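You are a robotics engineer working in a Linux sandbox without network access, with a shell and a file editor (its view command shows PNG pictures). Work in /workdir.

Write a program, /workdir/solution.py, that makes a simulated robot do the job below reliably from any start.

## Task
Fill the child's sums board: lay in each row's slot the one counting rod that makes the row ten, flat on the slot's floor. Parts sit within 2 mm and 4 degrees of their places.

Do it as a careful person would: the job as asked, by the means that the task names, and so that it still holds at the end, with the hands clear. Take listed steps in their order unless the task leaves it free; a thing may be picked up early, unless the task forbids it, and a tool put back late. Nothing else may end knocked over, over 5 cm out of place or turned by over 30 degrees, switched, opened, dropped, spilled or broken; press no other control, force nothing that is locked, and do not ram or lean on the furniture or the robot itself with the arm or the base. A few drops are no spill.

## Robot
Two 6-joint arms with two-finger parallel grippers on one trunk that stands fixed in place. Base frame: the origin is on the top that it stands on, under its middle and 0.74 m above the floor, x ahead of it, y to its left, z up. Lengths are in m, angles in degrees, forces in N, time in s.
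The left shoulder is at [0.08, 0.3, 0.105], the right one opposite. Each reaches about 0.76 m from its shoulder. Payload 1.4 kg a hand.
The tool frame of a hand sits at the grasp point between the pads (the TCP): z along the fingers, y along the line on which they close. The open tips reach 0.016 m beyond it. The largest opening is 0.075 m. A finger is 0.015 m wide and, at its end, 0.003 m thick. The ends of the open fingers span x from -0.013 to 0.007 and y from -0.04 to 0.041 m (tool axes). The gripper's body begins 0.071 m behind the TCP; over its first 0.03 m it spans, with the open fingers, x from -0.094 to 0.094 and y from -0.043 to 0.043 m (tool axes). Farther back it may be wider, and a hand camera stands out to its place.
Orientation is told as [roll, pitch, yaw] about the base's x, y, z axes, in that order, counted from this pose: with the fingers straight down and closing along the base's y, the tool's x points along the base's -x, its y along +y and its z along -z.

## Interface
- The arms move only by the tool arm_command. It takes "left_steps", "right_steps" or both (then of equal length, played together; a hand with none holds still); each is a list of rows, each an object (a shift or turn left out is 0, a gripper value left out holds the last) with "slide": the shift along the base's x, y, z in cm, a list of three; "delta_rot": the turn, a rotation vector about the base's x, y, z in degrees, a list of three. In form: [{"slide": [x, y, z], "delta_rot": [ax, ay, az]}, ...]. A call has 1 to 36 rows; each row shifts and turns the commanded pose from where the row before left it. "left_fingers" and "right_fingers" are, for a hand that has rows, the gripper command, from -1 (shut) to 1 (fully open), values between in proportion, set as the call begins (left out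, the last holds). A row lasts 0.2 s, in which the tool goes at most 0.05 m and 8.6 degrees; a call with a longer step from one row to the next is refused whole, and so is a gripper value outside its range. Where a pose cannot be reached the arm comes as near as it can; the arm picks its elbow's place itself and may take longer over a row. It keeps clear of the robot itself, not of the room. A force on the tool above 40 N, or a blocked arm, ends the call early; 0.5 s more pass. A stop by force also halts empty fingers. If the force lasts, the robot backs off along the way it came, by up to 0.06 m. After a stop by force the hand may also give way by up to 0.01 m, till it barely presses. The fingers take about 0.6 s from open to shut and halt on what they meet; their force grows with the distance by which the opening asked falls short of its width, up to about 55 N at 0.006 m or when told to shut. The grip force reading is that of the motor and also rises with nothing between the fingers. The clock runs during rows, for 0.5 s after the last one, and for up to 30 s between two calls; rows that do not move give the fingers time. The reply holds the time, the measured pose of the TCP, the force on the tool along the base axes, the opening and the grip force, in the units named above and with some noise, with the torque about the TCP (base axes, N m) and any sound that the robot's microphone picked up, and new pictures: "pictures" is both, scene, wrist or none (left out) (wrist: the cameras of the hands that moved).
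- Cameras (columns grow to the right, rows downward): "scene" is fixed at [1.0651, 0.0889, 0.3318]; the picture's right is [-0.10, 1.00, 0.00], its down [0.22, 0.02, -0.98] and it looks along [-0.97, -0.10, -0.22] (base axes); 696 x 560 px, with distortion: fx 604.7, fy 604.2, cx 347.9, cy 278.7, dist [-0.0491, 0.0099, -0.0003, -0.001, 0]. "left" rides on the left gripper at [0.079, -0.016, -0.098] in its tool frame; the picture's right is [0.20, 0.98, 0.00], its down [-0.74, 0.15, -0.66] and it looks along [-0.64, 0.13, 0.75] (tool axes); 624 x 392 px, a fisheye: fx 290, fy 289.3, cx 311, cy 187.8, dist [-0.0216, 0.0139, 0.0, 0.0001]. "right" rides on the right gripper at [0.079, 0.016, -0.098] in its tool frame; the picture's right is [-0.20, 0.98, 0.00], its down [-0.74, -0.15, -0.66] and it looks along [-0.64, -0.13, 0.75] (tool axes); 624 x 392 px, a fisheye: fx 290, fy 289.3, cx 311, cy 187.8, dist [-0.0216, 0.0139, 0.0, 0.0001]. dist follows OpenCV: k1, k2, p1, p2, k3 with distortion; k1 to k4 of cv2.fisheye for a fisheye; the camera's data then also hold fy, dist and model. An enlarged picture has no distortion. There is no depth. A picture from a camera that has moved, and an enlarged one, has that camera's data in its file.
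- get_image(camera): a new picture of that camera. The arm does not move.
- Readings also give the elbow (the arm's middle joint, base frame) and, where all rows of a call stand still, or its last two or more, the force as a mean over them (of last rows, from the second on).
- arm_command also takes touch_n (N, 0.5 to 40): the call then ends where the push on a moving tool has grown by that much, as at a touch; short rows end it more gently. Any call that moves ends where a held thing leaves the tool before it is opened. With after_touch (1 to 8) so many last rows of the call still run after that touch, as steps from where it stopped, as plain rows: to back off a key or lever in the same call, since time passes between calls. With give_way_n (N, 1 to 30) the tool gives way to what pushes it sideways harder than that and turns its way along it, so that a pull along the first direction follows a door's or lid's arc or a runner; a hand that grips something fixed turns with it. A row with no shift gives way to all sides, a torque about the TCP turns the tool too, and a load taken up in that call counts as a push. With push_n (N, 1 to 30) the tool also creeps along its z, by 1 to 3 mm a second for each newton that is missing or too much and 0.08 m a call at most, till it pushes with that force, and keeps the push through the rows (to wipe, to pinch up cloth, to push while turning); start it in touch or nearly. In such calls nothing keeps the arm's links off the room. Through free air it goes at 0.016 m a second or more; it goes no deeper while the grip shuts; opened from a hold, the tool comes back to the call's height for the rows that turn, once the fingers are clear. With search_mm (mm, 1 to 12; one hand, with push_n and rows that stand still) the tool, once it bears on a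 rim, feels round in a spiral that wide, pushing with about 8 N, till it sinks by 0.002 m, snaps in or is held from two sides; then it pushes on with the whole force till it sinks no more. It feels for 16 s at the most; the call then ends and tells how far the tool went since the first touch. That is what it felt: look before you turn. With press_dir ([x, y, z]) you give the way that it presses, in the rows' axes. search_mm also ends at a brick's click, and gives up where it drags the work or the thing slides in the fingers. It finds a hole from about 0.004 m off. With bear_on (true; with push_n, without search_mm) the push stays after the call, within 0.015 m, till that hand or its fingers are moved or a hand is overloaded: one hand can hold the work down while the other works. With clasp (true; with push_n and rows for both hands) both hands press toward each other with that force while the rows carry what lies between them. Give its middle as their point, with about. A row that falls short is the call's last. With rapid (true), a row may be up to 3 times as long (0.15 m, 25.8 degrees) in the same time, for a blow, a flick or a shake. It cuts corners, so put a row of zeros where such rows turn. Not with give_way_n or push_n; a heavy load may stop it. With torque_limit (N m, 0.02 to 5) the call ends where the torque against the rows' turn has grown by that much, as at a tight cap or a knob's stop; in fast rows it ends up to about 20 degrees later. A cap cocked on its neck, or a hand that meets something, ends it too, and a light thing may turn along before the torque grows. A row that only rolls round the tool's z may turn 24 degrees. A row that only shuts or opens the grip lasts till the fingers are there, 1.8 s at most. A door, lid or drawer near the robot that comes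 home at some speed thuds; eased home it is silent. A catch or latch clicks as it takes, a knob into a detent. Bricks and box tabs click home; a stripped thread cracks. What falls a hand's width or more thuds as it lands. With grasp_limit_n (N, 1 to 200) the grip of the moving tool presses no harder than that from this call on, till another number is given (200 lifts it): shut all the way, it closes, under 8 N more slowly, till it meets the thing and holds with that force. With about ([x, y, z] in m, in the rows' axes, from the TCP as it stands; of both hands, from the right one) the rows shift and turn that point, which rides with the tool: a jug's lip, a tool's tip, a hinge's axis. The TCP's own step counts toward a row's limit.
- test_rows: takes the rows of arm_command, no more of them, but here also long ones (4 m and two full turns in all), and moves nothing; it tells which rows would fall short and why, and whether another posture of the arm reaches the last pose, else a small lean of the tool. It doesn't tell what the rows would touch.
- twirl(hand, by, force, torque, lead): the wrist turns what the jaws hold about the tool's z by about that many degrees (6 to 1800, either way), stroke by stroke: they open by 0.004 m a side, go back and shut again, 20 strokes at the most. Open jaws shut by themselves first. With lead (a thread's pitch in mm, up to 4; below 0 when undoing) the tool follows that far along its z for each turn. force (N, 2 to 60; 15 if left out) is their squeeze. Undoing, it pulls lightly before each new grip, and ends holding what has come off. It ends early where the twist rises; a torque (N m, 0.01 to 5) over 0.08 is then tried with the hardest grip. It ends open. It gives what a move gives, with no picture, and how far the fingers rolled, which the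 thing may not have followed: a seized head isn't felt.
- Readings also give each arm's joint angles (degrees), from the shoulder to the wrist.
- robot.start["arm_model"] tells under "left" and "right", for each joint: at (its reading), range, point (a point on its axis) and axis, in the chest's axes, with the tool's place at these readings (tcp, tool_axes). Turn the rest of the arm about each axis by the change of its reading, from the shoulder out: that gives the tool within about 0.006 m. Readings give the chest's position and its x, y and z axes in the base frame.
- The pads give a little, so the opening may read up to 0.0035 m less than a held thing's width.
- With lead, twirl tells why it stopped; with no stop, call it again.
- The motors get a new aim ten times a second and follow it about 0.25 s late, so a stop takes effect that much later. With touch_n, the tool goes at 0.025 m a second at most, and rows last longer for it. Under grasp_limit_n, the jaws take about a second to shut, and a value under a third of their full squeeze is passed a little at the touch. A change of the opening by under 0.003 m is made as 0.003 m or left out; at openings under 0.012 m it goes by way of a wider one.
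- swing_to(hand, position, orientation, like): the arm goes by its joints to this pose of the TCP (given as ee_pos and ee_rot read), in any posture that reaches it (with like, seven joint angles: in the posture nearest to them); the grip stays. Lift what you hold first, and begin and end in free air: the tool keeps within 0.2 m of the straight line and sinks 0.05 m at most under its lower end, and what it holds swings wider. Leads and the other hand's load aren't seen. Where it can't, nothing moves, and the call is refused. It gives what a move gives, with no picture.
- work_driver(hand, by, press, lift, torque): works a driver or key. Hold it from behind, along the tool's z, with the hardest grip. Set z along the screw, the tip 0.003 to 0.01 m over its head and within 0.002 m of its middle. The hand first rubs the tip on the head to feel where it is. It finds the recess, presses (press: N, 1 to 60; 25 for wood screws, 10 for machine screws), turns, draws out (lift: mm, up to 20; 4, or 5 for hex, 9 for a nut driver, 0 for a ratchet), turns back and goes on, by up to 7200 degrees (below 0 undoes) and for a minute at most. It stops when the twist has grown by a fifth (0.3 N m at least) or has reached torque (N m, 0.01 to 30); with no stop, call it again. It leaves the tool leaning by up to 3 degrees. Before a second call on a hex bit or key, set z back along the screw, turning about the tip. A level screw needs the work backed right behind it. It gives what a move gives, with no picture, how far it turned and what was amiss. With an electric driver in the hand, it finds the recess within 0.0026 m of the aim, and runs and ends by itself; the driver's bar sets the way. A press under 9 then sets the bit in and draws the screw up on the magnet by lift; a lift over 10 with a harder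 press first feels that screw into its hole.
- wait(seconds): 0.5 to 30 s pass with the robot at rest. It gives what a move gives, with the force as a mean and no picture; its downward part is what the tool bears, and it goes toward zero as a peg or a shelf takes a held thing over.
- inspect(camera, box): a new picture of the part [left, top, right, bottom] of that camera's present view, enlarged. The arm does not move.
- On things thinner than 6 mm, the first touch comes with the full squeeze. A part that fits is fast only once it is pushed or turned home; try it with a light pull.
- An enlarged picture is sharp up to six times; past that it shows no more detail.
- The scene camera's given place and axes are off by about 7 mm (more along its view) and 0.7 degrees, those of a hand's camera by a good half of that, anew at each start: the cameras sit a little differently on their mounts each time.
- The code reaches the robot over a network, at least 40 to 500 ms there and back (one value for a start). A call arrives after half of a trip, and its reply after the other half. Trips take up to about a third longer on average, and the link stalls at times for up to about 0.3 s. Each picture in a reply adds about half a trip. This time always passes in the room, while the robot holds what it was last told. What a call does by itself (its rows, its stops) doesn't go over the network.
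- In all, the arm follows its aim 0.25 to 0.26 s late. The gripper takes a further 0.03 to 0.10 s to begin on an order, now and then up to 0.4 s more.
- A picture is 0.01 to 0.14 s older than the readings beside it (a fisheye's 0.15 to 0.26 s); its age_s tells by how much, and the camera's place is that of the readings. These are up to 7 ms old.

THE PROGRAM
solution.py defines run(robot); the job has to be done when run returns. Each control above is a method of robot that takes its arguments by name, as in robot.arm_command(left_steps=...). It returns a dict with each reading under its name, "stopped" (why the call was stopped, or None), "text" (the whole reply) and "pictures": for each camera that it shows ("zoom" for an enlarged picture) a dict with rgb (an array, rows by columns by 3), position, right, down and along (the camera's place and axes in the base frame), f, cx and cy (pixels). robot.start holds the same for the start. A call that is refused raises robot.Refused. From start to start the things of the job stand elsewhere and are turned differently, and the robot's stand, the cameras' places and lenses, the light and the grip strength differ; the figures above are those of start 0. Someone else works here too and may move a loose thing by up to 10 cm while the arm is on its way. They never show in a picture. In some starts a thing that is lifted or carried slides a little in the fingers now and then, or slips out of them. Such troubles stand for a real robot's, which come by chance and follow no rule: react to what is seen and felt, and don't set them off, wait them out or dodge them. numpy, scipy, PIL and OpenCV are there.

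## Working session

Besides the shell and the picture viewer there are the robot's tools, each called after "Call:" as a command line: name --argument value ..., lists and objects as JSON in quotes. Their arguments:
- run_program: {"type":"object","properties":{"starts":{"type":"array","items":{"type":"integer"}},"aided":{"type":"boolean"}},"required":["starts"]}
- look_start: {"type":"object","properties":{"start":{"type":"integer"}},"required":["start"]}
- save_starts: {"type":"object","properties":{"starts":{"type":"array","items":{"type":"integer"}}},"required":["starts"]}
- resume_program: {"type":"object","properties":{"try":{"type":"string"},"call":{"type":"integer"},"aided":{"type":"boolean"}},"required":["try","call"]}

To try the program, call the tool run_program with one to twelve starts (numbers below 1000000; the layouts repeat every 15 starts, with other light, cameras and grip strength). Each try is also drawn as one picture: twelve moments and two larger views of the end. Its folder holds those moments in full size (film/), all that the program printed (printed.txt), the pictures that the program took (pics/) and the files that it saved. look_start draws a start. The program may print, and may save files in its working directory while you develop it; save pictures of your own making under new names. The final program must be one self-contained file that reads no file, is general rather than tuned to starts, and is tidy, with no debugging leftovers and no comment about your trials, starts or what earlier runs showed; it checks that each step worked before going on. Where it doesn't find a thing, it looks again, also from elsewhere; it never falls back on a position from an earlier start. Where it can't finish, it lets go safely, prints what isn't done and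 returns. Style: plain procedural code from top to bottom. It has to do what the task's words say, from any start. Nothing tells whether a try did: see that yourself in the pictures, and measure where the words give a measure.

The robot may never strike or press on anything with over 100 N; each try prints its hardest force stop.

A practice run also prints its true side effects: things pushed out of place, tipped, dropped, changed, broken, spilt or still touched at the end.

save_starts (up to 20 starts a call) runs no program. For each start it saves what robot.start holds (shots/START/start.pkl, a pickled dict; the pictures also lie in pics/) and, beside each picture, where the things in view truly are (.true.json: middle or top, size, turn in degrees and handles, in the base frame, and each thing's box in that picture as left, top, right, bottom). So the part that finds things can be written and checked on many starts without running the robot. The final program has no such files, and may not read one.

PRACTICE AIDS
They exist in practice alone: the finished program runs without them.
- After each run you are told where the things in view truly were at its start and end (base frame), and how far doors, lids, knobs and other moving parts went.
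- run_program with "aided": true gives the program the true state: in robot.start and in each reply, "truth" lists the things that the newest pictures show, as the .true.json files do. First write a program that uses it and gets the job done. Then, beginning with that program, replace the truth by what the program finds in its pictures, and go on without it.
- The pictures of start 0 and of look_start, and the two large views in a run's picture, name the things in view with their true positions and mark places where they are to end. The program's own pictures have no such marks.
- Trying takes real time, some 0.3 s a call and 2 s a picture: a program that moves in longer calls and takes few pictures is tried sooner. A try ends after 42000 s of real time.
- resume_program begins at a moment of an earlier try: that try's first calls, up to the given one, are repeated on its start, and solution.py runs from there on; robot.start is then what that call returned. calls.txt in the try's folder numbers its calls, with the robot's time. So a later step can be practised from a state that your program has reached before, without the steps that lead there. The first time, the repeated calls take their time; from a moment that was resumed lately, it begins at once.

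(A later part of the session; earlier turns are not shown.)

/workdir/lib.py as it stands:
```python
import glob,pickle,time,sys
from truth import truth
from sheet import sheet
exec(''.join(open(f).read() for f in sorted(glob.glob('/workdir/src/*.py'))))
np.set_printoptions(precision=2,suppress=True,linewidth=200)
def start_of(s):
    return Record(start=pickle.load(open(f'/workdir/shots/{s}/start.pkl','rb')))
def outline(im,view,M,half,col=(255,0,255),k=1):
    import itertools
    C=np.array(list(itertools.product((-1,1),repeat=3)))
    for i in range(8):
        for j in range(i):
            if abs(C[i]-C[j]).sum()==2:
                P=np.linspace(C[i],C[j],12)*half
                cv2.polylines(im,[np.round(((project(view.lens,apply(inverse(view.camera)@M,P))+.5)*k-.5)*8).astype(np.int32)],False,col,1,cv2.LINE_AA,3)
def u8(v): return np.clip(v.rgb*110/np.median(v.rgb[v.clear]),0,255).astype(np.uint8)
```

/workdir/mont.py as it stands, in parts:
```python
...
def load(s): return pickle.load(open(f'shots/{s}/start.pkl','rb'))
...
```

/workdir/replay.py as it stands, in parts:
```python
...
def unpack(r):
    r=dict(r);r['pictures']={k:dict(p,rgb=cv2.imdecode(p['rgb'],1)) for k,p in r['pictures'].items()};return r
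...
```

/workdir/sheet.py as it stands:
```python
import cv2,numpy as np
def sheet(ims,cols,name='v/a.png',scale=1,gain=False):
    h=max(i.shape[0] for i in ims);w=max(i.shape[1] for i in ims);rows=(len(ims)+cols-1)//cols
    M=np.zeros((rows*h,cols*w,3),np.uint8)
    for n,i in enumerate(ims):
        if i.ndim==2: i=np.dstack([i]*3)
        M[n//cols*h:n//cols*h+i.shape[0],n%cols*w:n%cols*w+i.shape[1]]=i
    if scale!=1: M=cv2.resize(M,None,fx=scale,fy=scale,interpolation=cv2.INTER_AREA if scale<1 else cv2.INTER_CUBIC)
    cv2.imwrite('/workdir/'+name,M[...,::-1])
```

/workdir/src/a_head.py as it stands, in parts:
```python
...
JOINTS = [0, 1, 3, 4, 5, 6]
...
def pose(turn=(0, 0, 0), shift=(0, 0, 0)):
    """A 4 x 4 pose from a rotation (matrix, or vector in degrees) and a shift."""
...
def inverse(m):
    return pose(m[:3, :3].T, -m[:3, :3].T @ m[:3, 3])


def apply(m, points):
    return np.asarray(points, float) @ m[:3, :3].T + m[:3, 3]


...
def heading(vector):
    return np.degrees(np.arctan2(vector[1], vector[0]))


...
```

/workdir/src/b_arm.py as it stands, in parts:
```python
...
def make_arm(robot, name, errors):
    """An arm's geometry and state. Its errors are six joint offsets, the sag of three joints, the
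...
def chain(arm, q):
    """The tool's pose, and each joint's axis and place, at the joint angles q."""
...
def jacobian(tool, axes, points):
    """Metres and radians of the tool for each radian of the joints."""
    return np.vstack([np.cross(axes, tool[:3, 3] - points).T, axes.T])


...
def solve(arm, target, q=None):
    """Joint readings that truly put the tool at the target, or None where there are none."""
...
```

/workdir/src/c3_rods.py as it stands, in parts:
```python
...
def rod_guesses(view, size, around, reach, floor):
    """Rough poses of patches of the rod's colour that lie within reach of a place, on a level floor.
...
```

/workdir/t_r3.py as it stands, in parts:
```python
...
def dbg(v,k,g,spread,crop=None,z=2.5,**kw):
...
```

```bash
cd /workdir && ls runs && cat runs/008_start0/notes.txt | cut -c1-170 | head -130; cat t_r3.py t_h.py
```

```text
002_start11
003_start0
004_start0
005_start14
005_start2
005_start20
005_start27
005_start8
005_start9
007_start0
008_start0
008_start1
find 14 [1, 2, 3, 4, 5, 6, 7, 8, 9, 10] missing [] fingers [5, 5]
ROD 10 15 ('right', 1.0, 'turn', 180, 180, 'pitch', 0, 'reach', 0.055, 'side', -1)
  held 22 [0.1, 0.4, -0.5, 2.6, -1.0, -0.3]
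 took 10 22 (16.9, [0.1, 0.2, -0.5, 3.5, -1.0, 1.3])
  held 23 [0.0, -0.3, 0.0, 0.3, -0.0, 0.3]
  glide 24 near [-3.7, -2.1, 4.8] far [-1.7, 10.6] roll,pitch [12.0, 1.9] F [1.2, 0.9, 0.9]
  held 24 [0.0, -0.4, 0.0, 0.2, -0.1, 0.3]
  bear 25 near [-3.8, -1.9, 1.3] far [-1.3, 6.6] roll,pitch [12.1, 1.7] F [-0.8, 1.8, 7.5]
  bear 26 near [-0.9, 1.7, -1.3] far [3.0, 8.4] roll,pitch [13.0, 3.1] F [0.8, 3.2, 1.9]
  bear 27 near [0.1, 1.7, -0.3] far [1.7, 4.3] roll,pitch [12.8, 1.4] F [-1.5, -2.7, 0.4]
  bear 28 near [-0.3, 1.7, 0.1] far [1.2, 3.1] roll,pitch [0.8, 0.9] F [-3.0, -2.7, 1.6]
  bear 29 near [-0.8, 1.7, 0.4] far [1.1, 2.5] roll,pitch [0.4, 0.7] F [-4.5, -3.5, 2.7]
ROD 9 33 ('left', 7.0, 'turn', 0, 0, 'pitch', 0, 'reach', 0.055, 'side', 1)
  held 38 [-0.1, -0.8, 0.2, 0.5, -0.1, 0.4]
 took 9 38 (17.2, [-0.1, -0.9, 0.2, 0.7, -0.1, 1.6])
  held 39 [-0.0, -0.1, -0.1, -0.0, -0.0, -0.3]
  glide 40 near [-2.2, -1.7, 4.7] far [-1.5, 10.5] roll,pitch [11.9, 2.1] F [-0.2, -0.7, 1.0]
  held 40 [0.0, -0.5, 0.1, 0.4, 0.0, 0.3]
  glide 41 near [-2.5, -2.2, 3.6] far [-0.3, 8.5] roll,pitch [11.7, 1.8] F [1.0, -0.2, 0.2]
  held 41 [-0.0, -0.3, 0.1, 0.4, 0.2, 1.0]
  glide 42 near [-2.7, -1.4, 1.6] far [-1.7, 7.5] roll,pitch [11.7, 2.0] F [2.0, -2.5, -0.2]
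  held 42 [-0.0, 0.1, -0.0, 0.1, 0.1, 0.2]
  glide 43 near [-0.9, -2.8, 5.0] far [-2.4, 9.5] roll,pitch [11.9, 1.6] F [2.5, -2.9, -1.5]
  held 43 [-0.1, 0.0, -0.0, 0.0, 0.1, 0.2]
  bear 44 near [-1.4, -3.5, 0.4] far [-2.7, 5.3] roll,pitch [12.2, 1.8] F [0.5, 0.9, 2.2]
  bear 45 near [0.4, 0.2, -2.8] far [1.2, 4.9] roll,pitch [13.2, 2.7] F [1.9, -3.0, 2.1]
  bear 46 near [1.1, 0.3, -2.2] far [0.1, 0.2] roll,pitch [13.3, 0.8] F [-1.3, 2.3, -0.5]
  bear 47 near [1.1, 0.7, -4.1] far [0.6, -3.3] roll,pitch [0.6, 0.3] F [-3.3, 2.3, -0.5]
  bear 48 near [-0.1, -0.1, -4.4] far [-0.2, -4.0] roll,pitch [0.3, 0.1] F [-3.4, 1.8, 3.1]
ROD 8 51 ('left', 0.0, 'turn', 0, 0, 'pitch', 0, 'reach', 0.055, 'side', 1)
  held 56 [-0.1, -0.1, 0.2, -0.2, -0.0, 0.2]
 took 8 56 (17.2, [-0.1, 0.1, 0.2, 0.9, -0.0, 0.9])
  held 57 [-0.0, -0.4, 0.1, 0.3, 0.1, 0.5]
  glide 58 near [-2.7, -1.9, 3.0] far [-0.7, 7.4] roll,pitch [11.7, 1.8] F [-0.2, 0.0, 1.4]
  held 58 [-0.0, -0.2, 0.0, 0.3, 0.1, 0.6]
  bear 59 near [-4.0, -2.7, -1.6] far [-2.0, 2.6] roll,pitch [11.9, 1.7] F [-0.4, -1.0, 3.1]
  bear 60 near [-0.9, 0.8, -3.9] far [1.6, 4.2] roll,pitch [12.9, 3.3] F [1.8, -2.8, 0.7]
  bear 61 near [0.6, 0.6, -3.2] far [0.9, 0.1] roll,pitch [12.8, 1.3] F [-0.3, 1.7, -0.5]
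  bear 62 near [0.8, 1.3, -6.2] far [1.2, -4.0] roll,pitch [0.3, 0.9] F [-1.9, 2.1, -0.3]
  bear 63 near [-0.2, 0.3, -6.5] far [0.2, -5.4] roll,pitch [-0.0, 0.5] F [-3.1, 2.1, 2.7]
ROD 7 67 ('right', 1.5, 'turn', 180, 180, 'pitch', 0, 'reach', 0.055, 'side', -1)
  held 72 [0.1, 0.2, -0.3, 0.0, -0.5, 0.3]
 took 7 72 (16.9, [0.1, 0.6, -0.3, 1.5, -0.5, 1.3])
  held 73 [0.0, 0.0, -0.0, 0.1, 0.0, 0.1]
  glide 74 near [-3.7, -0.7, 2.8] far [0.3, 7.9] roll,pitch [11.9, 2.3] F [-0.2, -1.9, -0.3]
  held 74 [0.1, -2.4, -0.3, -3.1, -0.0, 0.2]
  glide 75 near [-2.4, -3.4, 4.1] far [-3.2, 8.5] roll,pitch [11.8, 2.0] F [1.4, 2.9, -0.7]
  held 75 [0.1, 0.2, -0.0, 0.1, -0.0, 0.2]
  bear 76 near [-1.9, -3.2, 0.4] far [-1.8, 4.5] roll,pitch [12.5, 1.9] F [0.7, 1.6, 4.1]
  bear 77 near [1.3, 0.6, -1.4] far [2.0, 5.0] roll,pitch [13.4, 2.9] F [0.8, 1.0, 0.4]
  bear 78 near [1.4, 1.0, 0.3] far [1.1, 2.6] roll,pitch [13.2, 1.1] F [-0.5, -3.3, 0.4]
  bear 79 near [0.6, 1.1, -2.4] far [1.3, -0.8] roll,pitch [0.7, 0.7] F [-2.2, -2.2, -0.1]
  bear 80 near [-0.3, 1.0, -2.8] far [1.1, -1.7] roll,pitch [0.4, 0.5] F [-2.7, -3.1, 2.9]
ROD 6 84 ('left', 0.0, 'turn', 0, 0, 'pitch', 0, 'reach', 0.05399999999999999, 'side', -1)
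  held 89 [-0.1, -0.3, 0.0, 0.1, 0.0, 0.8]
 took 6 89 (16.9, [-0.1, -0.4, 0.0, 0.4, 0.0, 0.8])
  held 90 [-0.1, -0.3, -0.0, 0.1, 0.1, 0.3]
  glide 91 near [-3.0, -4.2, 5.4] far [-3.6, 10.2] roll,pitch [12.0, 2.5] F [-0.7, 0.1, 1.3]
  held 91 [-0.0, 0.1, -0.0, 0.1, -0.0, 0.1]
  glide 92 near [-1.5, -2.4, 4.0] far [-1.1, 8.5] roll,pitch [12.1, 2.5] F [-2.1, 2.2, 0.6]
  held 92 [-0.0, -0.1, 0.0, -0.0, -0.1, 0.0]
  glide 93 near [-3.6, -2.0, 4.2] far [-1.5, 9.1] roll,pitch [11.9, 2.6] F [-0.3, 1.2, -0.9]
  held 93 [-0.0, -0.0, 0.0, 0.0, 0.1, 0.0]
  bear 94 near [-4.2, -3.7, -1.8] far [-3.1, 3.5] roll,pitch [12.1, 2.8] F [-0.3, 0.2, 2.0]
  bear 95 near [-0.2, 0.1, -4.8] far [0.7, 1.1] roll,pitch [12.7, 3.2] F [-2.1, -1.8, 0.5]
  bear 96 near [0.6, -0.3, -3.6] far [0.2, -2.0] roll,pitch [13.0, 0.9] F [-3.0, 2.1, 0.2]
  bear 97 near [-0.4, 1.1, -5.5] far [1.0, -4.3] roll,pitch [0.6, 0.7] F [1.3, -2.7, 0.5]
  bear 98 near [-0.9, 0.7, -6.0] far [0.5, -5.7] roll,pitch [-0.2, 0.2] F [-1.0, 0.4, 2.9]
ROD 5 101 ('left', 2.9, 'turn', 0, 0, 'pitch', -24, 'reach', 0.045, 'side', -1)
  held 106 [-0.0, -0.2, -0.2, -0.2, -0.1, 0.0]
 took 5 106 (16.9, [-0.0, -0.2, -0.2, -0.7, -0.1, -0.9])
  held 107 [0.0, -0.0, 0.0, 0.0, 0.0, 0.1]
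  glide 108 near [-1.8, -2.0, 4.8] far [-1.3, 8.9] roll,pitch [11.7, 2.7] F [-0.5, 0.6, 0.8]
  held 108 [0.1, -0.1, -0.0, 0.3, 0.0, 0.2]
  NO BOARD 108
  bear 109 near [-3.4, -1.6, -4.1] far [-0.7, 0.3] roll,pitch [12.0, 2.9] F [-0.5, 0.3, 1.6]
  bear 110 near [-1.3, -1.5, -5.4] far [-1.1, 1.4] roll,pitch [13.8, 4.3] F [-3.1, 0.1, -0.8]
  bear 111 near [-0.6, -0.9, -5.2] far [-0.8, -3.4] roll,pitch [13.5, 1.2] F [-2.7, 0.8, -0.5]
  bear 112 near [-0.5, -0.0, -4.5] far [-0.3, -2.9] roll,pitch [0.7, 1.0] F [1.4, -1.8, 0.9]
  bear 113 near [-1.3, -0.6, -6.6] far [-0.9, -6.0] roll,pitch [-0.2, 0.4] F [-1.2, 2.0, 5.1]
ROD 4 117 ('right', 0.0, 'turn', 180, 180, 'pitch', 0, 'reach', 0.036, 'side', -1)
  held 122 [0.0, 0.3, -0.0, -0.7, 0.1, 0.5]
 took 4 122 (16.9, [0.0, 0.3, -0.0, 0.5, 0.1, -0.6])
  held 123 [0.0, -0.1, -0.0, 0.2, -0.0, 0.3]
  glide 124 near [-2.2, -2.9, 5.8] far [-2.9, 9.8] roll,pitch [12.1, 3.2] F [0.1, 0.5, 0.3]
  held 124 [-0.0, 1.6, -0.1, 0.0, 0.0, 0.5]
  bear 125 near [-2.1, -0.4, -0.9] far [0.2, 3.3] roll,pitch [12.1, 3.4] F [-0.3, -3.5, -0.8]
  bear 126 near [-1.1, -0.1, -2.9] far [0.8, 2.7] roll,pitch [13.5, 4.5] F [2.4, 3.3, 2.2]
  bear 127 near [5.0, 4.0, -0.5] far [4.4, -0.2] roll,pitch [12.7, 0.3] F [-0.5, -3.4, -0.3]
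  bear 128 near [4.4, 5.0, -0.6] far [4.9, -0.4] roll,pitch [0.0, 0.1] F [-1.8, -3.5, 0.1]
  bear 129 near [1.8, 3.6, -0.7] far [3.7, -0.6] roll,pitch [-0.4, 0.1] F [-1.1, 0.3, 5.7]
ROD 3 132 ('right', 2.6, 'turn', 180, 180, 'pitch', -8, 'reach', 0.026999999999999996, 'side', -1)
  held 139 [0.0, 0.3, -0.0, -0.3, 0.0, 0.0]
 took 3 139 (16.9, [0.0, 0.5, -0.0, -1.2, 0.0, -0.4])
  held 140 [-0.0, -0.4, 0.0, 0.2, 0.2, 0.2]
  glide 141 near [-2.3, -3.2, 4.8] far [-2.6, 8.5] roll,pitch [11.9, 4.0] F [0.5, 0.5, 0.3]
  held 141 [-0.0, 0.4, -0.0, 0.2, 0.0, 0.0]
  bear 142 near [-3.8, -1.7, -3.4] far [-1.4, 0.5] roll,pitch [12.2, 4.2] F [1.1, -0.1, 0.5]
  bear 143 near [1.4, 2.5, -2.4] far [3.2, 2.0] roll,pitch [12.8, 4.6] F [1.0, 2.7, 0.1]
  bear 144 near [4.2, 5.4, -1.9] far [5.5, -1.5] roll,pitch [12.2, 0.4] F [-0.1, -3.4, -0.5]
  bear 145 near [3.9, 5.7, -2.0] far [5.7, -1.9] roll,pitch [-0.5, 0.1] F [-1.4, -1.9, 0.9]
  bear 146 near [1.0, 4.2, -2.4] far [4.2, -2.1] roll,pitch [-0.5, 0.4] F [-2.0, -4.5, 3.3]
ROD 2 150 ('left', 0.0, 'turn', 0, 0, 'pitch', 0, 'reach', 0.018, 'side', -1)
  held 155 [-0.0, -0.0, -0.0, -0.3, -0.1, 0.4]
 took 2 155 (16.9, [-0.0, -0.0, -0.0, -0.0, -0.1, -0.6])
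  held 156 [-0.0, -0.3, 0.0, 0.1, 0.0, -0.2]
  glide 157 near [-2.6, -3.3, 4.2] far [-2.9, 7.5] roll,pitch [11.7, 5.4] F [-0.5, 0.0, 0.9]
  held 157 [-0.0, 0.2, 0.0, 0.3, -0.1, 0.1]
  bear 158 near [-2.9, -2.4, -4.5] far [-2.0, -1.0] roll,pitch [11.9, 5.7] F [-0.2, 1.2, 2.5]
  bear 159 near [0.2, -0.2, -3.4] far [0.3, 0.8] roll,pitch [13.0, 6.7] F [-0.3, -3.0, 1.0]
  bear 160 near [1.3, -1.1, -5.4] far [-0.9, -5.0] roll,pitch [13.3, 0.7] F [-1.5, 1.2, 0.7]
  bear 161 near [-0.3, 0.7, -5.2] far [0.7, -4.7] roll,pitch [0.3, 0.7] F [0.8, -1.6, -0.5]
  bear 162 near [-0.5, -0.1, -8.2] far [-0.2, -8.1] roll,pitch [-0.3, 0.2] F [-0.6, 1.0, 4.2]
ROD 1 166 ('right', 0.0, 'turn', 90, 180, 'pitch', 0, 'reach', 0.009, 'side', -1)
  held 171 [0.0, 0.2, -0.0, -0.7, 0.1, -0.2]
 took 1 171 (16.9, [0.0, 0.1, -0.0, 1.5, 0.1, -1.2])
  held 172 [0.0, 0.5, -0.0, 0.1, 0.0, -0.2]
  glide 173 near [-3.5, -1.5, 5.7] far [-1.2, 8.8] roll,pitch [12.1, 10.1] F [-0.3, 0.1, 0.3]
  held 173 [-0.0, 0.3, -0.0, -0.0, -0.1, -0.0]
  glide 174 near [-2.5, -3.0, 4.0] far [-2.7, 7.0] roll,pitch [12.0, 9.6] F [-1.2, -4.1, -1.6]
  held 174 [0.0, 0.1, -0.0, 0.1, 0.1, 0.1]
  glide 175 near [-3.6, -1.6, 4.7] far [-1.2, 7.8] roll,pitch [11.9, 10.0] F [0.2, 0.8, 0.8]
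  held 175 [-0.0, 0.2, -0.0, 0.0, -0.1, 0.0]
  glide 176 near [-2.0, -2.3, 4.9] far [-1.9, 8.0] roll,pitch [12.0, 9.8] F [-0.9, -3.3, -1.2]
  held 176 [0.0, 0.1, -0.0, 0.0, 0.1, 0.1]
  bear 177 near [-3.0, -3.7, -2.7] far [-3.4, 0.4] roll,pitch [12.1, 10.0] F [0.2, -0.3, 0.4]
  bear 178 near [-0.1, -0.9, -3.1] far [-0.5, 0.2] roll,pitch [13.5, 10.8] F [1.2, 4.0, 0.7]
  bear 179 near [1.5, -0.4, -2.8] far [-0.3, -2.4] roll,pitch [13.8, 1.3] F [2.3, -3.5, -0.8]
  bear 180 near [0.9, 1.0, -6.3] far [0.9, -6.1] roll,pitch [0.7, 0.5] F [-1.0, -3.9, -0.2]
  bear 181 near [-1.1, 0.6, -8.3] far [0.6, -8.1] roll,pitch [0.1, 0.5] F [-0.5, -4.1, 0.8]
from lib import *
import lib
VS=pickle.load(open('views.pkl','rb'));ims=[]
def dbg(v,k,g,spread,crop=None,z=2.5,**kw):
    keep={};fe,fp=lib.find_edges,lib.fit_pose
    def s1(*x): keep['a']=x;keep['r']=fe(*x);return keep['r']
    def s2(*x): keep['p']=fp(*x);return keep['p']
    lib.find_edges,lib.fit_pose=s1,s2;f=fit_rod(v,k,g,spread,**kw);lib.find_edges,lib.fit_pose=fe,fp
    im=cv2.resize(u8(v),None,fx=z,fy=z,interpolation=cv2.INTER_CUBIC)
    if 'p' in keep:
        e=keep['a'][2];px,n,sc,vis=keep['r'];rod=keep['p'][0];P=project(v.lens,apply(inverse(v.camera)@rod,e[:,:3]));miss=((P-px)*n).sum(1)
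        for p,m,s_,vi in zip(P,miss,sc,vis): cv2.circle(im,tuple(np.round((p+.5)*z-.5).astype(int).tolist()),1,(0,0,255) if not vi else (255,255,0) if s_<=.09 else (0,255,0) if abs(m)<1 else (255,0,0),-1)
    return f,im
if __name__=='__main__':
  for s,k in((8,8),(9,10),(20,7),(27,6)):
    B,V=VS[s];T=truth(s);W=B@inverse(flat_pose(*T[0]));v=[v for tag,v,r in V if tag==('rod',k)][0];M=W@flat_pose(*T[k],UNIT/2)
    gs=rod_guesses(v,k,v.camera[:2,3],.33,0)
    f,im=dbg(v,k,gs[0] if k in(7,8) else M,[.5,.5,15,.02,.02,.0015]);ims.append(im[:750,600:1000])
  sheet(ims,4)
from t_r3 import *
ims=[]
C=pickle.load(open('cap_008_start0.pkl','rb'))
for n,i,a,r in C:
    if n=='see_held_rod' and i in(22,24,38,41,72,75,139,171):
        v,k,held=a;tool=v.camera@inverse(true_mount(v.arm))
        f,im=dbg(v,k,tool@held,[0.7, 1.5, 0.7, 0.004, 0.001, 0.0015],z=2);ims.append(im[:620,400:850])
sheet(ims,4)
```

```bash
cd /workdir && cat truth.py && python -c "
import pickle
L=pickle.load(open('runs/008_start0/log.pkl','rb'))
print(L[26][2].keys())
for t in L[26][2]['truth']: print(t)
" | cut -c1-400
```

```text
import json
N="red orange yellow green teal blue purple pink brown white".split()
def truth(s):
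    T={}
    for c in ('scene','left','right'):
        for t in json.load(open(f'/workdir/shots/{s%15}/pics/000_{c}.true.json'))['things']:
            n=t['name'].split()[0]
            if n=='sums': T[0]=t['centre'][:2]+[t['yaw']]
            elif n in N: T[N.index(n)+1]=t['centre'][:2]+[t['yaw']]
    return T
dict_keys(['stopped', 'text', 't', 'left_ee_pos', 'left_ee_rot', 'left_force', 'left_ft_torque', 'left_opening', 'left_grasp_force', 'left_joint angles', 'left_elbow', 'right_ee_pos', 'right_ee_rot', 'right_force', 'right_ft_torque', 'right_opening', 'right_grasp_force', 'right_joint angles', 'right_elbow', "right joints allow a turn about the tool's z of", 'chest position', 'chest axes', 'truth',
{'name': 'sums board', 'centre': [0.262, 0.022, 0.008], 'size': [0.248, 0.32, 0.016], 'yaw': 88.0, 'tilt': 0, 'foot_top_z': [0.0, 0.016]}
{'name': 'red counting rod', 'centre': [0.322, -0.133, 0.009], 'size': [0.018, 0.018, 0.018], 'yaw': 102.0, 'tilt': 0, 'foot_top_z': [0.0, 0.018]}
{'name': 'orange counting rod', 'centre': [0.35, 0.211, 0.009], 'size': [0.036, 0.018, 0.018], 'yaw': 86.0, 'tilt': 0, 'foot_top_z': [0.0, 0.018]}
{'name': 'yellow counting rod', 'centre': [0.048, 0.139, 0.009], 'size': [0.054, 0.018, 0.018], 'yaw': 58.0, 'tilt': 0, 'foot_top_z': [0.0, 0.018]}
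{'name': 'green counting rod', 'centre': [0.387, -0.234, 0.009], 'size': [0.072, 0.018, 0.018], 'yaw': 115.0, 'tilt': 0, 'foot_top_z': [0.0, 0.018]}
{'name': 'teal counting rod', 'centre': [0.132, -0.178, 0.009], 'size': [0.09, 0.018, 0.018], 'yaw': 102.0, 'tilt': 0, 'foot_top_z': [0.0, 0.018]}
{'name': 'blue counting rod', 'centre': [0.272, 0.218, 0.009], 'size': [0.108, 0.018, 0.018], 'yaw': 85.0, 'tilt': 0, 'foot_top_z': [0.0, 0.018]}
{'name': 'purple counting rod', 'centre': [0.196, -0.192, 0.009], 'size': [0.126, 0.018, 0.018], 'yaw': 84.0, 'tilt': 0, 'foot_top_z': [0.0, 0.018]}
{'name': 'pink counting rod', 'centre': [0.428, 0.248, 0.009], 'size': [0.144, 0.018, 0.018], 'yaw': 97.0, 'tilt': 0, 'foot_top_z': [0.0, 0.018]}
{'name': 'brown counting rod', 'centre': [0.215, 0.304, 0.009], 'size': [0.162, 0.018, 0.018], 'yaw': 98.0, 'tilt': 0, 'foot_top_z': [0.0, 0.018]}
{'name': 'white counting rod', 'centre': [0.395, 0.015, 0.024], 'size': [0.18, 0.018, 0.018], 'yaw': 89.0, 'tilt': 13, 'foot_top_z': [0.011, 0.037]}
```

```bash
cd /workdir && cat > t_tr.py <<'E'
import pickle,re,sys,numpy as np
N="red orange yellow green teal blue purple pink brown white".split()
d='runs/'+sys.argv[1];L=pickle.load(open(d+'/log.pkl','rb'));k=0
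for l in open(d+'/notes.txt'):
    if l.startswith('ROD'): k=int(l.split()[1]);print(l.strip())
    m=re.match(r'  (glide|bear) (\d+) near (\[.*?\]) far (\[.*?\])',l)
    if m and m[1]=='bear':
        T={t['name'].split()[0]:t for t in L[int(m[2])][2]['truth']}
        if N[k-1] in T: t=T[N[k-1]];print('  ',m[2],m[3],m[4],'true foot',round(t['foot_top_z'][0]*1e3-16),'top',round(t['foot_top_z'][1]*1e3-34),'tilt',t['tilt'])
E
python t_tr.py 008_start0
```

```text
ROD 10 15 ('right', 1.0, 'turn', 180, 180, 'pitch', 0, 'reach', 0.055, 'side', -1)
   25 [-3.8, -1.9, 1.3] [-1.3, 6.6] true foot -3 top 3 tilt 12
   26 [-0.9, 1.7, -1.3] [3.0, 8.4] true foot -5 top 3 tilt 13
   27 [0.1, 1.7, -0.3] [1.7, 4.3] true foot -7 top 3 tilt 13
   28 [-0.3, 1.7, 0.1] [1.2, 3.1] true foot -7 top 0 tilt 2
   29 [-0.8, 1.7, 0.4] [1.1, 2.5] true foot -7 top 0 tilt 2
ROD 9 33 ('left', 7.0, 'turn', 0, 0, 'pitch', 0, 'reach', 0.055, 'side', 1)
   44 [-1.4, -3.5, 0.4] [-2.7, 5.3] true foot -3 top 9 tilt 13
   45 [0.4, 0.2, -2.8] [1.2, 4.9] true foot -6 top 10 tilt 14
   46 [1.1, 0.3, -2.2] [0.1, 0.2] true foot -5 top 5 tilt 14
   47 [1.1, 0.7, -4.1] [0.6, -3.3] true foot -7 top -1 tilt 2
   48 [-0.1, -0.1, -4.4] [-0.2, -4.0] true foot -7 top -2 tilt 2
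ROD 8 51 ('left', 0.0, 'turn', 0, 0, 'pitch', 0, 'reach', 0.055, 'side', 1)
   59 [-4.0, -2.7, -1.6] [-2.0, 2.6] true foot -3 top 6 tilt 12
   60 [-0.9, 0.8, -3.9] [1.6, 4.2] true foot -6 top 8 tilt 14
   61 [0.6, 0.6, -3.2] [0.9, 0.1] true foot -4 top 5 tilt 13
   62 [0.8, 1.3, -6.2] [1.2, -4.0] true foot -7 top -2 tilt 2
   63 [-0.2, 0.3, -6.5] [0.2, -5.4] true foot -7 top -4 tilt 1
ROD 7 67 ('right', 1.5, 'turn', 180, 180, 'pitch', 0, 'reach', 0.055, 'side', -1)
   76 [-1.9, -3.2, 0.4] [-1.8, 4.5] true foot -3 top 8 tilt 14
   77 [1.3, 0.6, -1.4] [2.0, 5.0] true foot -5 top 8 tilt 15
   78 [1.4, 1.0, 0.3] [1.1, 2.6] true foot -4 top 5 tilt 14
   79 [0.6, 1.1, -2.4] [1.3, -0.8] true foot -7 top -1 tilt 3
   80 [-0.3, 1.0, -2.8] [1.1, -1.7] true foot -7 top -2 tilt 2
ROD 6 84 ('left', 0.0, 'turn', 0, 0, 'pitch', 0, 'reach', 0.05399999999999999, 'side', -1)
   94 [-4.2, -3.7, -1.8] [-3.1, 3.5] true foot -3 top 7 tilt 13
   95 [-0.2, 0.1, -4.8] [0.7, 1.1] true foot -6 top 5 tilt 14
   96 [0.6, -0.3, -3.6] [0.2, -2.0] true foot -5 top 3 tilt 14
   97 [-0.4, 1.1, -5.5] [1.0, -4.3] true foot -7 top -4 tilt 2
   98 [-0.9, 0.7, -6.0] [0.5, -5.7] true foot -7 top -5 tilt 1
ROD 5 101 ('left', 2.9, 'turn', 0, 0, 'pitch', -24, 'reach', 0.045, 'side', -1)
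   109 [-3.4, -1.6, -4.1] [-0.7, 0.3] true foot -5 top 3 tilt 12
   110 [-1.3, -1.5, -5.4] [-1.1, 1.4] true foot -5 top 5 tilt 14
   111 [-0.6, -0.9, -5.2] [-0.8, -3.4] true foot -5 top 0 tilt 14
   112 [-0.5, -0.0, -4.5] [-0.3, -2.9] true foot -5 top -3 tilt 1
   113 [-1.3, -0.6, -6.6] [-0.9, -6.0] true foot -7 top -6 tilt 1
ROD 4 117 ('right', 0.0, 'turn', 180, 180, 'pitch', 0, 'reach', 0.036, 'side', -1)
   125 [-2.1, -0.4, -0.9] [0.2, 3.3] true foot 1 top 6 tilt 12
   126 [-1.1, -0.1, -2.9] [0.8, 2.7] true foot -1 top 7 tilt 14
   127 [5.0, 4.0, -0.5] [4.4, -0.2] true foot 0 top 5 tilt 13
   128 [4.4, 5.0, -0.6] [4.9, -0.4] true foot 0 top 2 tilt 2
   129 [1.8, 3.6, -0.7] [3.7, -0.6] true foot 0 top 2 tilt 2
ROD 3 132 ('right', 2.6, 'turn', 180, 180, 'pitch', -8, 'reach', 0.026999999999999996, 'side', -1)
   142 [-3.8, -1.7, -3.4] [-1.4, 0.5] true foot -2 top 5 tilt 13
   143 [1.4, 2.5, -2.4] [3.2, 2.0] true foot 0 top 7 tilt 14
   144 [4.2, 5.4, -1.9] [5.5, -1.5] true foot 0 top 3 tilt 12
   145 [3.9, 5.7, -2.0] [5.7, -1.9] true foot 0 top 0 tilt 1
   146 [1.0, 4.2, -2.4] [4.2, -2.1] true foot 0 top 0 tilt 0
ROD 2 150 ('left', 0.0, 'turn', 0, 0, 'pitch', 0, 'reach', 0.018, 'side', -1)
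   158 [-2.9, -2.4, -4.5] [-2.0, -1.0] true foot -3 top 3 tilt 13
   159 [0.2, -0.2, -3.4] [0.3, 0.8] true foot -2 top 6 tilt 15
   160 [1.3, -1.1, -5.4] [-0.9, -5.0] true foot -4 top 0 tilt 13
   161 [-0.3, 0.7, -5.2] [0.7, -4.7] true foot -4 top -3 tilt 1
   162 [-0.5, -0.1, -8.2] [-0.2, -8.1] true foot -7 top -7 tilt 1
ROD 1 166 ('right', 0.0, 'turn', 90, 180, 'pitch', 0, 'reach', 0.009, 'side', -1)
   177 [-3.0, -3.7, -2.7] [-3.4, 0.4] true foot -3 top 3 tilt 15
   178 [-0.1, -0.9, -3.1] [-0.5, 0.2] true foot -2 top 4 tilt 17
   179 [1.5, -0.4, -2.8] [-0.3, -2.4] true foot -2 top 2 tilt 14
   180 [0.9, 1.0, -6.3] [0.9, -6.1] true foot -5 top -5 tilt 1
   181 [-1.1, 0.6, -8.3] [0.6, -8.1] true foot -7 top -7 tilt 1
```

```bash
cd /workdir && cat > t_k.py <<'E'
from lib import *
from replay import unpack
for run_ in ('008_start0','008_start1'):
  L=pickle.load(open(f'runs/{run_}/log.pkl','rb'));rb=Record(start=unpack(L[0][2]))
  D=[]
  for name in('left','right'):
    arm=make_arm(rb,name,np.zeros(17));cmd=arm.command.copy();qc=arm.q.copy()
    for i,(n,k,r) in enumerate(L):
        if n=='arm_command' and name+'_steps' in k:
            for row in k[name+'_steps']:
                cmd=pose(pose(row['delta_rot'])[:3,:3]@cmd[:3,:3],cmd[:3,3]+np.array(row['slide'])/100)
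            q=np.array(r[name+'_joint angles'])[JOINTS];qc=solve(arm,cmd,q)
            t,ax,pt=chain(arm,q);J=jacobian(t,ax,pt);w=np.r_[r[name+'_force'],r[name+'_ft_torque']]
            D.append(np.r_[qc-q,-J.T@w,arm.opening])
  D=np.array(D)
  for j in range(6):
    A=np.c_[D[:,j],np.ones(len(D))];c=np.linalg.lstsq(A,D[:,6+j],rcond=None)[0]
    print(run_,j,'K Nm/deg',c.round(3),'Nm/rad',round(c[0]*57.3,1),'res',np.std(A@c-D[:,6+j]).round(3),'range',D[:,j].min().round(2),D[:,j].max().round(2))
E
python t_k.py
```

```text
008_start0 0 K Nm/deg [0.42 0.  ] Nm/rad 24.0 res 0.233 range -0.97 0.61
008_start0 1 K Nm/deg [0.17 0.06] Nm/rad 9.7 res 0.491 range -1.68 1.92
008_start0 2 K Nm/deg [ 0.86 -0.16] Nm/rad 49.2 res 0.536 range -1.55 1.59
008_start0 3 K Nm/deg [ 0.06 -0.13] Nm/rad 3.6 res 0.517 range -2.71 1.88
008_start0 4 K Nm/deg [ 0.09 -0.01] Nm/rad 5.4 res 0.117 range -1.27 2.31
008_start0 5 K Nm/deg [ 0.09 -0.01] Nm/rad 5.4 res 0.063 range -1.06 0.82
008_start1 0 K Nm/deg [0.39 0.02] Nm/rad 22.2 res 0.183 range -0.73 0.54
008_start1 1 K Nm/deg [0.19 0.03] Nm/rad 11.0 res 0.427 range -1.25 2.61
008_start1 2 K Nm/deg [0.77 0.21] Nm/rad 44.1 res 0.491 range -1.62 0.9
008_start1 3 K Nm/deg [ 0.07 -0.05] Nm/rad 4.2 res 0.477 range -3.57 1.74
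008_start1 4 K Nm/deg [ 0.12 -0.01] Nm/rad 7.0 res 0.124 range -0.75 1.42
008_start1 5 K Nm/deg [0.06 0.01] Nm/rad 3.3 res 0.07 range -0.91 0.68
```

```bash
cd /workdir && cat >> t_k.py <<'E'
ims=[]
for j in range(6):
    im=np.full((400,400,3),255,np.uint8);cv2.line(im,(200,0),(200,400),(0,0,0));cv2.line(im,(0,200),(400,200),(0,0,0))
    for d in D: cv2.circle(im,(int(200+d[j]*50),int(200-d[6+j]*(100 if j<4 else 300))),2,(255,0,0) if d[12]<.02 else (0,0,255),-1)
    ims.append(im)
sheet(ims,3)
E
python t_k.py >/dev/null; python -c "
import pickle
L=pickle.load(open('/workdir/runs/008_start0/log.pkl','rb'))
print(L[29][2]['text'][:1500])"
```

```text
t: 86.1
left_ee_pos: [0.2718, 0.3024, 0.1981]
left_ee_rot: [0.4, -8.9, 0.3]
left_force: [0.5, -1.1, 0.9]
left_ft_torque: [0.01, 0.06, 0.02]
left_opening: 0.0749
left_grasp_force: 0.1
left_joint angles: [-0.4, -9.2, 0.0, 95.2, 85.1, 90.4, -0.1]
left_elbow: [0.038, 0.3, 0.366]
right_ee_pos: [0.4001, -0.0287, 0.0414]
right_ee_rot: [1.3, 0.8, 89.4]
right_force: [-4.5, -3.5, 2.7]
right_ft_torque: [0.04, 0.03, -0.02]
right_opening: 0.0169
right_grasp_force: 54.2
right_joint angles: [42.7, 48.6, 0.0, 54.9, 78.0, 89.7, -46.7]
right_elbow: [0.2199, -0.1522, 0.2799]
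right joints allow a turn about the tool's z of: [170.0, -70.0]
chest position: [0.0001, 0.0, 0.1051]
chest axes: [[1.0, 0.0, 0.0], [0.0, 1.0, 0.0], [0.0, 0.0, 1.0]]
```

View /workdir/v/a.png

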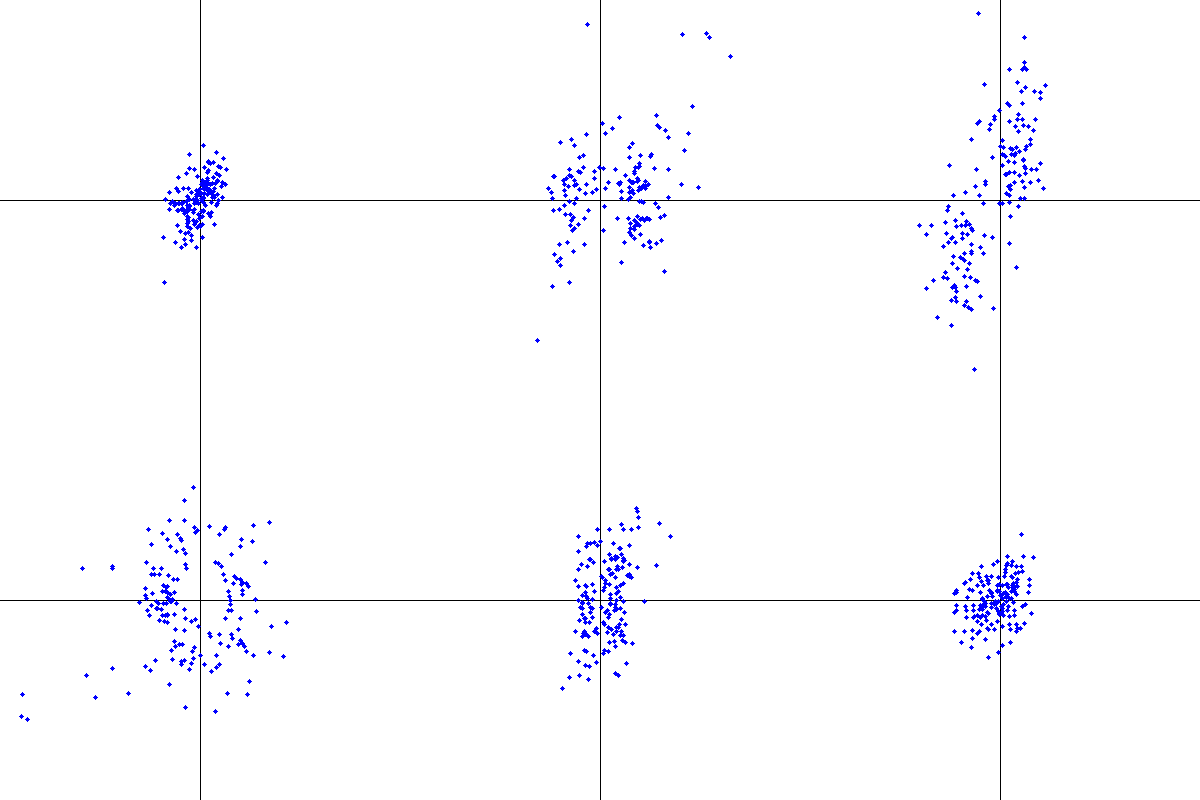

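```bash
cd /workdir && python replay.py 008_start1 see_loose_rod && cat > t_a.py <<'E'
from t_r3 import *
C=pickle.load(open('cap_008_start1.pkl','rb'));ims=[]
for n,i,a,r in C:
    if a[2]==4 and i>100: print(i,r and round(r.share,2))
    if a[2]==4 and i==116:
        job,v,k=a
        gs=rod_guesses(v,k,v.camera[:2,3],.33,0);print([(g[:2,3],heading(g[:3,0])) for g in gs],job.rods[4][:2,3],apply(inverse(job.board),job.rods[4][:3,3]))
        for g in gs[:1]+[job.rods[4]]:
            f,im=dbg(v,k,g,[.5,.5,15,.02,.02,.002],z=2);ims.append(im[:,200:1000])
sheet(ims,2)
E
python t_a.py
```

```text
99
116 None
[(array([ 0.24, -0.03]), np.float64(50.710594177246094))] [ 0.24 -0.03] [-0.28 -0.11  0.01]
118 None
120 None
123 0.97
126 None
128 None
130 None
133 0.98
136 None
```

View /workdir/v/a.png

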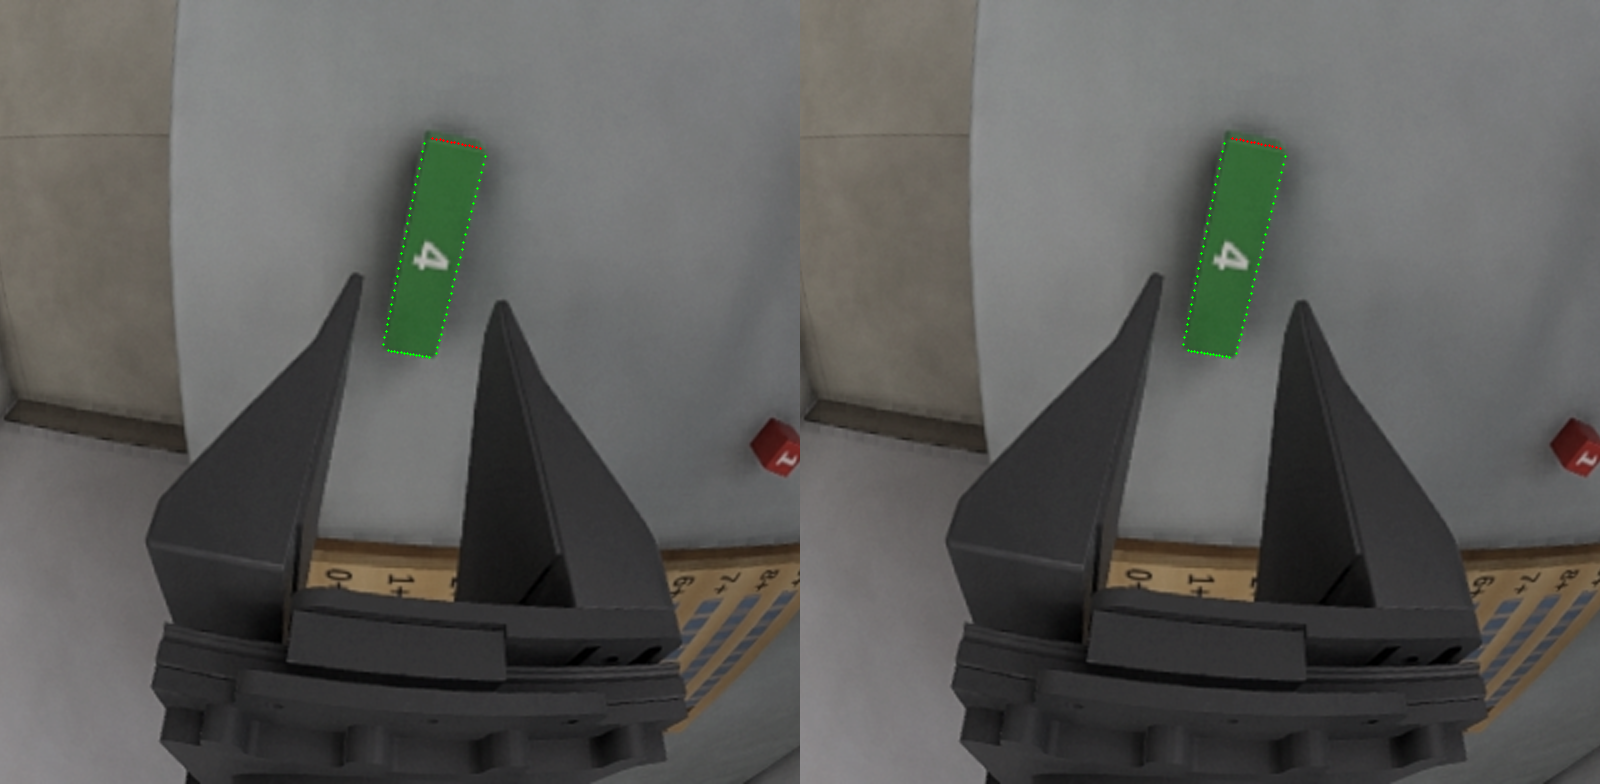

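```bash
cd /workdir && cat t_rods.py && time python t_rods.py | tail -30
```

```text
from lib import *
VS=pickle.load(open('views.pkl','rb'));ims=[]
for s,(B,V) in VS.items():
    T=truth(s);W=B@inverse(flat_pose(*T[0]));t=time.time();R={k:[] for k in NAMES}
    for tag,v,r in V:
        if tag[0]=='slot': continue
        for k in NAMES if tag[0]=='survey' else [tag[1]]:
            M=W@flat_pose(*T[k],UNIT/2)
            gs=rod_guesses(v,k,v.camera[:2,3],.33,0)
            fs=[f for f in (fit_rod(v,k,g,[.5,.5,15,.02,.02,.003]) for g in gs) if f]
            f=max(fs,key=lambda f:f.score,default=None)
            if f is None:
                if tag[0]=='rod': R[k].append('R:--')
                continue
            d=inverse(M)@f.pose;e=np.linalg.norm(d[:2,3])*1000
            R[k].append(f'{tag[0][0].upper()}:{e:.0f}/{wrap(heading(d[:3,0]),90 if k==1 else 180):.0f}/{d[2,3]*1000:.1f}/{f.share:.2f}/{f.ends}'+('!!!' if e>12 else ''))
    print(s,round(time.time()-t))
    for k in R: print('  ',k,*R[k])
   3 R:4/-1/-0.3/0.98/2
   4 S:3/0/-0.6/0.99/2 S:4/0/-0.3/0.99/2 S:4/-0/-0.6/0.99/2 S:4/0/0.6/0.96/2 S:2/-0/0.3/0.99/2 R:4/-0/-0.7/0.91/2
   5 R:2/-0/0.2/0.96/2
   6 S:1/-0/-0.6/0.86/2 S:1/-0/-0.3/0.76/1 R:3/0/1.3/1.00/2
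   7 S:2/-0/-0.9/0.97/2 S:2/-1/0.3/0.91/2 S:3/-0/-0.5/0.97/2 S:3/-1/0.1/0.98/2 R:3/-1/0.7/0.92/2
   8 S:2/-1/-0.2/1.00/2 S:1/-1/-0.1/1.00/2 R:5/-1/1.8/1.00/2
   9 S:1/-1/0.3/0.98/2 R:4/-1/1.8/0.99/2
   10 S:2/-0/-0.9/0.71/2 S:3/-0/-0.2/0.92/2 S:3/-0/-0.6/0.85/2 S:2/-1/-0.7/0.95/1 R:6/-1/2.4/0.96/1
20 3
   1 S:2/-1/-0.4/0.99/2 S:2/-4/-0.4/0.98/2 S:0/-0/0.2/0.99/2 R:2/-1/-0.4/1.00/2
   2 S:1/0/-0.6/0.96/2 S:1/-0/-0.7/0.98/2 S:1/-0/-0.3/0.99/2 R:2/0/-1.0/0.92/2
   3 R:1/-0/-0.4/0.91/2
   4 S:1/1/-0.5/0.99/2 S:3/0/0.4/1.00/2 S:1/-0/-0.3/0.99/2 R:1/1/-0.5/1.00/2
   5 S:3/1/-0.7/0.99/2 S:1/1/0.2/0.96/1 R:3/0/1.3/0.94/2
   6 S:1/-0/0.5/0.99/2 S:0/-0/-0.5/1.00/2 S:1/-0/-0.4/0.99/1 R:0/-0/-0.7/0.97/2
   7 S:1/-0/-0.0/1.00/1 S:0/-0/-0.3/1.00/1 R:2/-0/1.7/1.00/2
   8 S:1/0/-0.3/0.99/1 S:1/1/-0.2/1.00/2 S:1/0/0.4/1.00/2 R:1/0/0.3/1.00/2
   9 S:0/-0/0.1/0.99/2 R:2/-1/0.8/0.88/2
   10 S:1/0/-1.1/0.93/2 S:2/0/-1.3/0.93/2 S:1/0/-1.2/0.92/1 R:3/0/-0.1/0.84/2
27 3
   1 S:1/2/-0.3/0.95/2 S:2/1/-0.3/0.99/2 S:2/-0/-0.3/1.00/2 R:3/-1/0.4/0.99/2
   2 S:2/-0/-0.4/0.96/2 R:2/0/-0.4/0.99/2
   3 R:3/1/-0.6/0.99/2
   4 S:1/0/0.1/1.00/2 S:2/-0/-0.0/1.00/2 S:2/0/-0.1/1.00/2 R:3/0/-0.6/0.87/2
   5 R:2/-0/-0.2/0.74/2
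   6 S:3/1/-0.0/1.00/2 S:3/1/0.3/1.00/2 S:3/1/0.1/1.00/2 R:3/0/-1.3/1.00/2
   7 R:2/1/1.5/0.73/2
   8 S:2/0/-0.3/1.00/2 S:3/1/-0.1/0.99/1 S:3/1/-0.2/0.99/2 R:2/1/-1.0/1.00/2
   9 S:2/-0/-0.2/0.94/1 S:2/0/0.4/0.79/2 S:3/0/-0.0/1.00/1 R:3/-0/0.3/1.00/2
   10 S:2/0/-0.1/1.00/1 R:1/0/1.2/0.76/2
real	0m19.692s
user	0m19.098s
sys	0m1.436s
```

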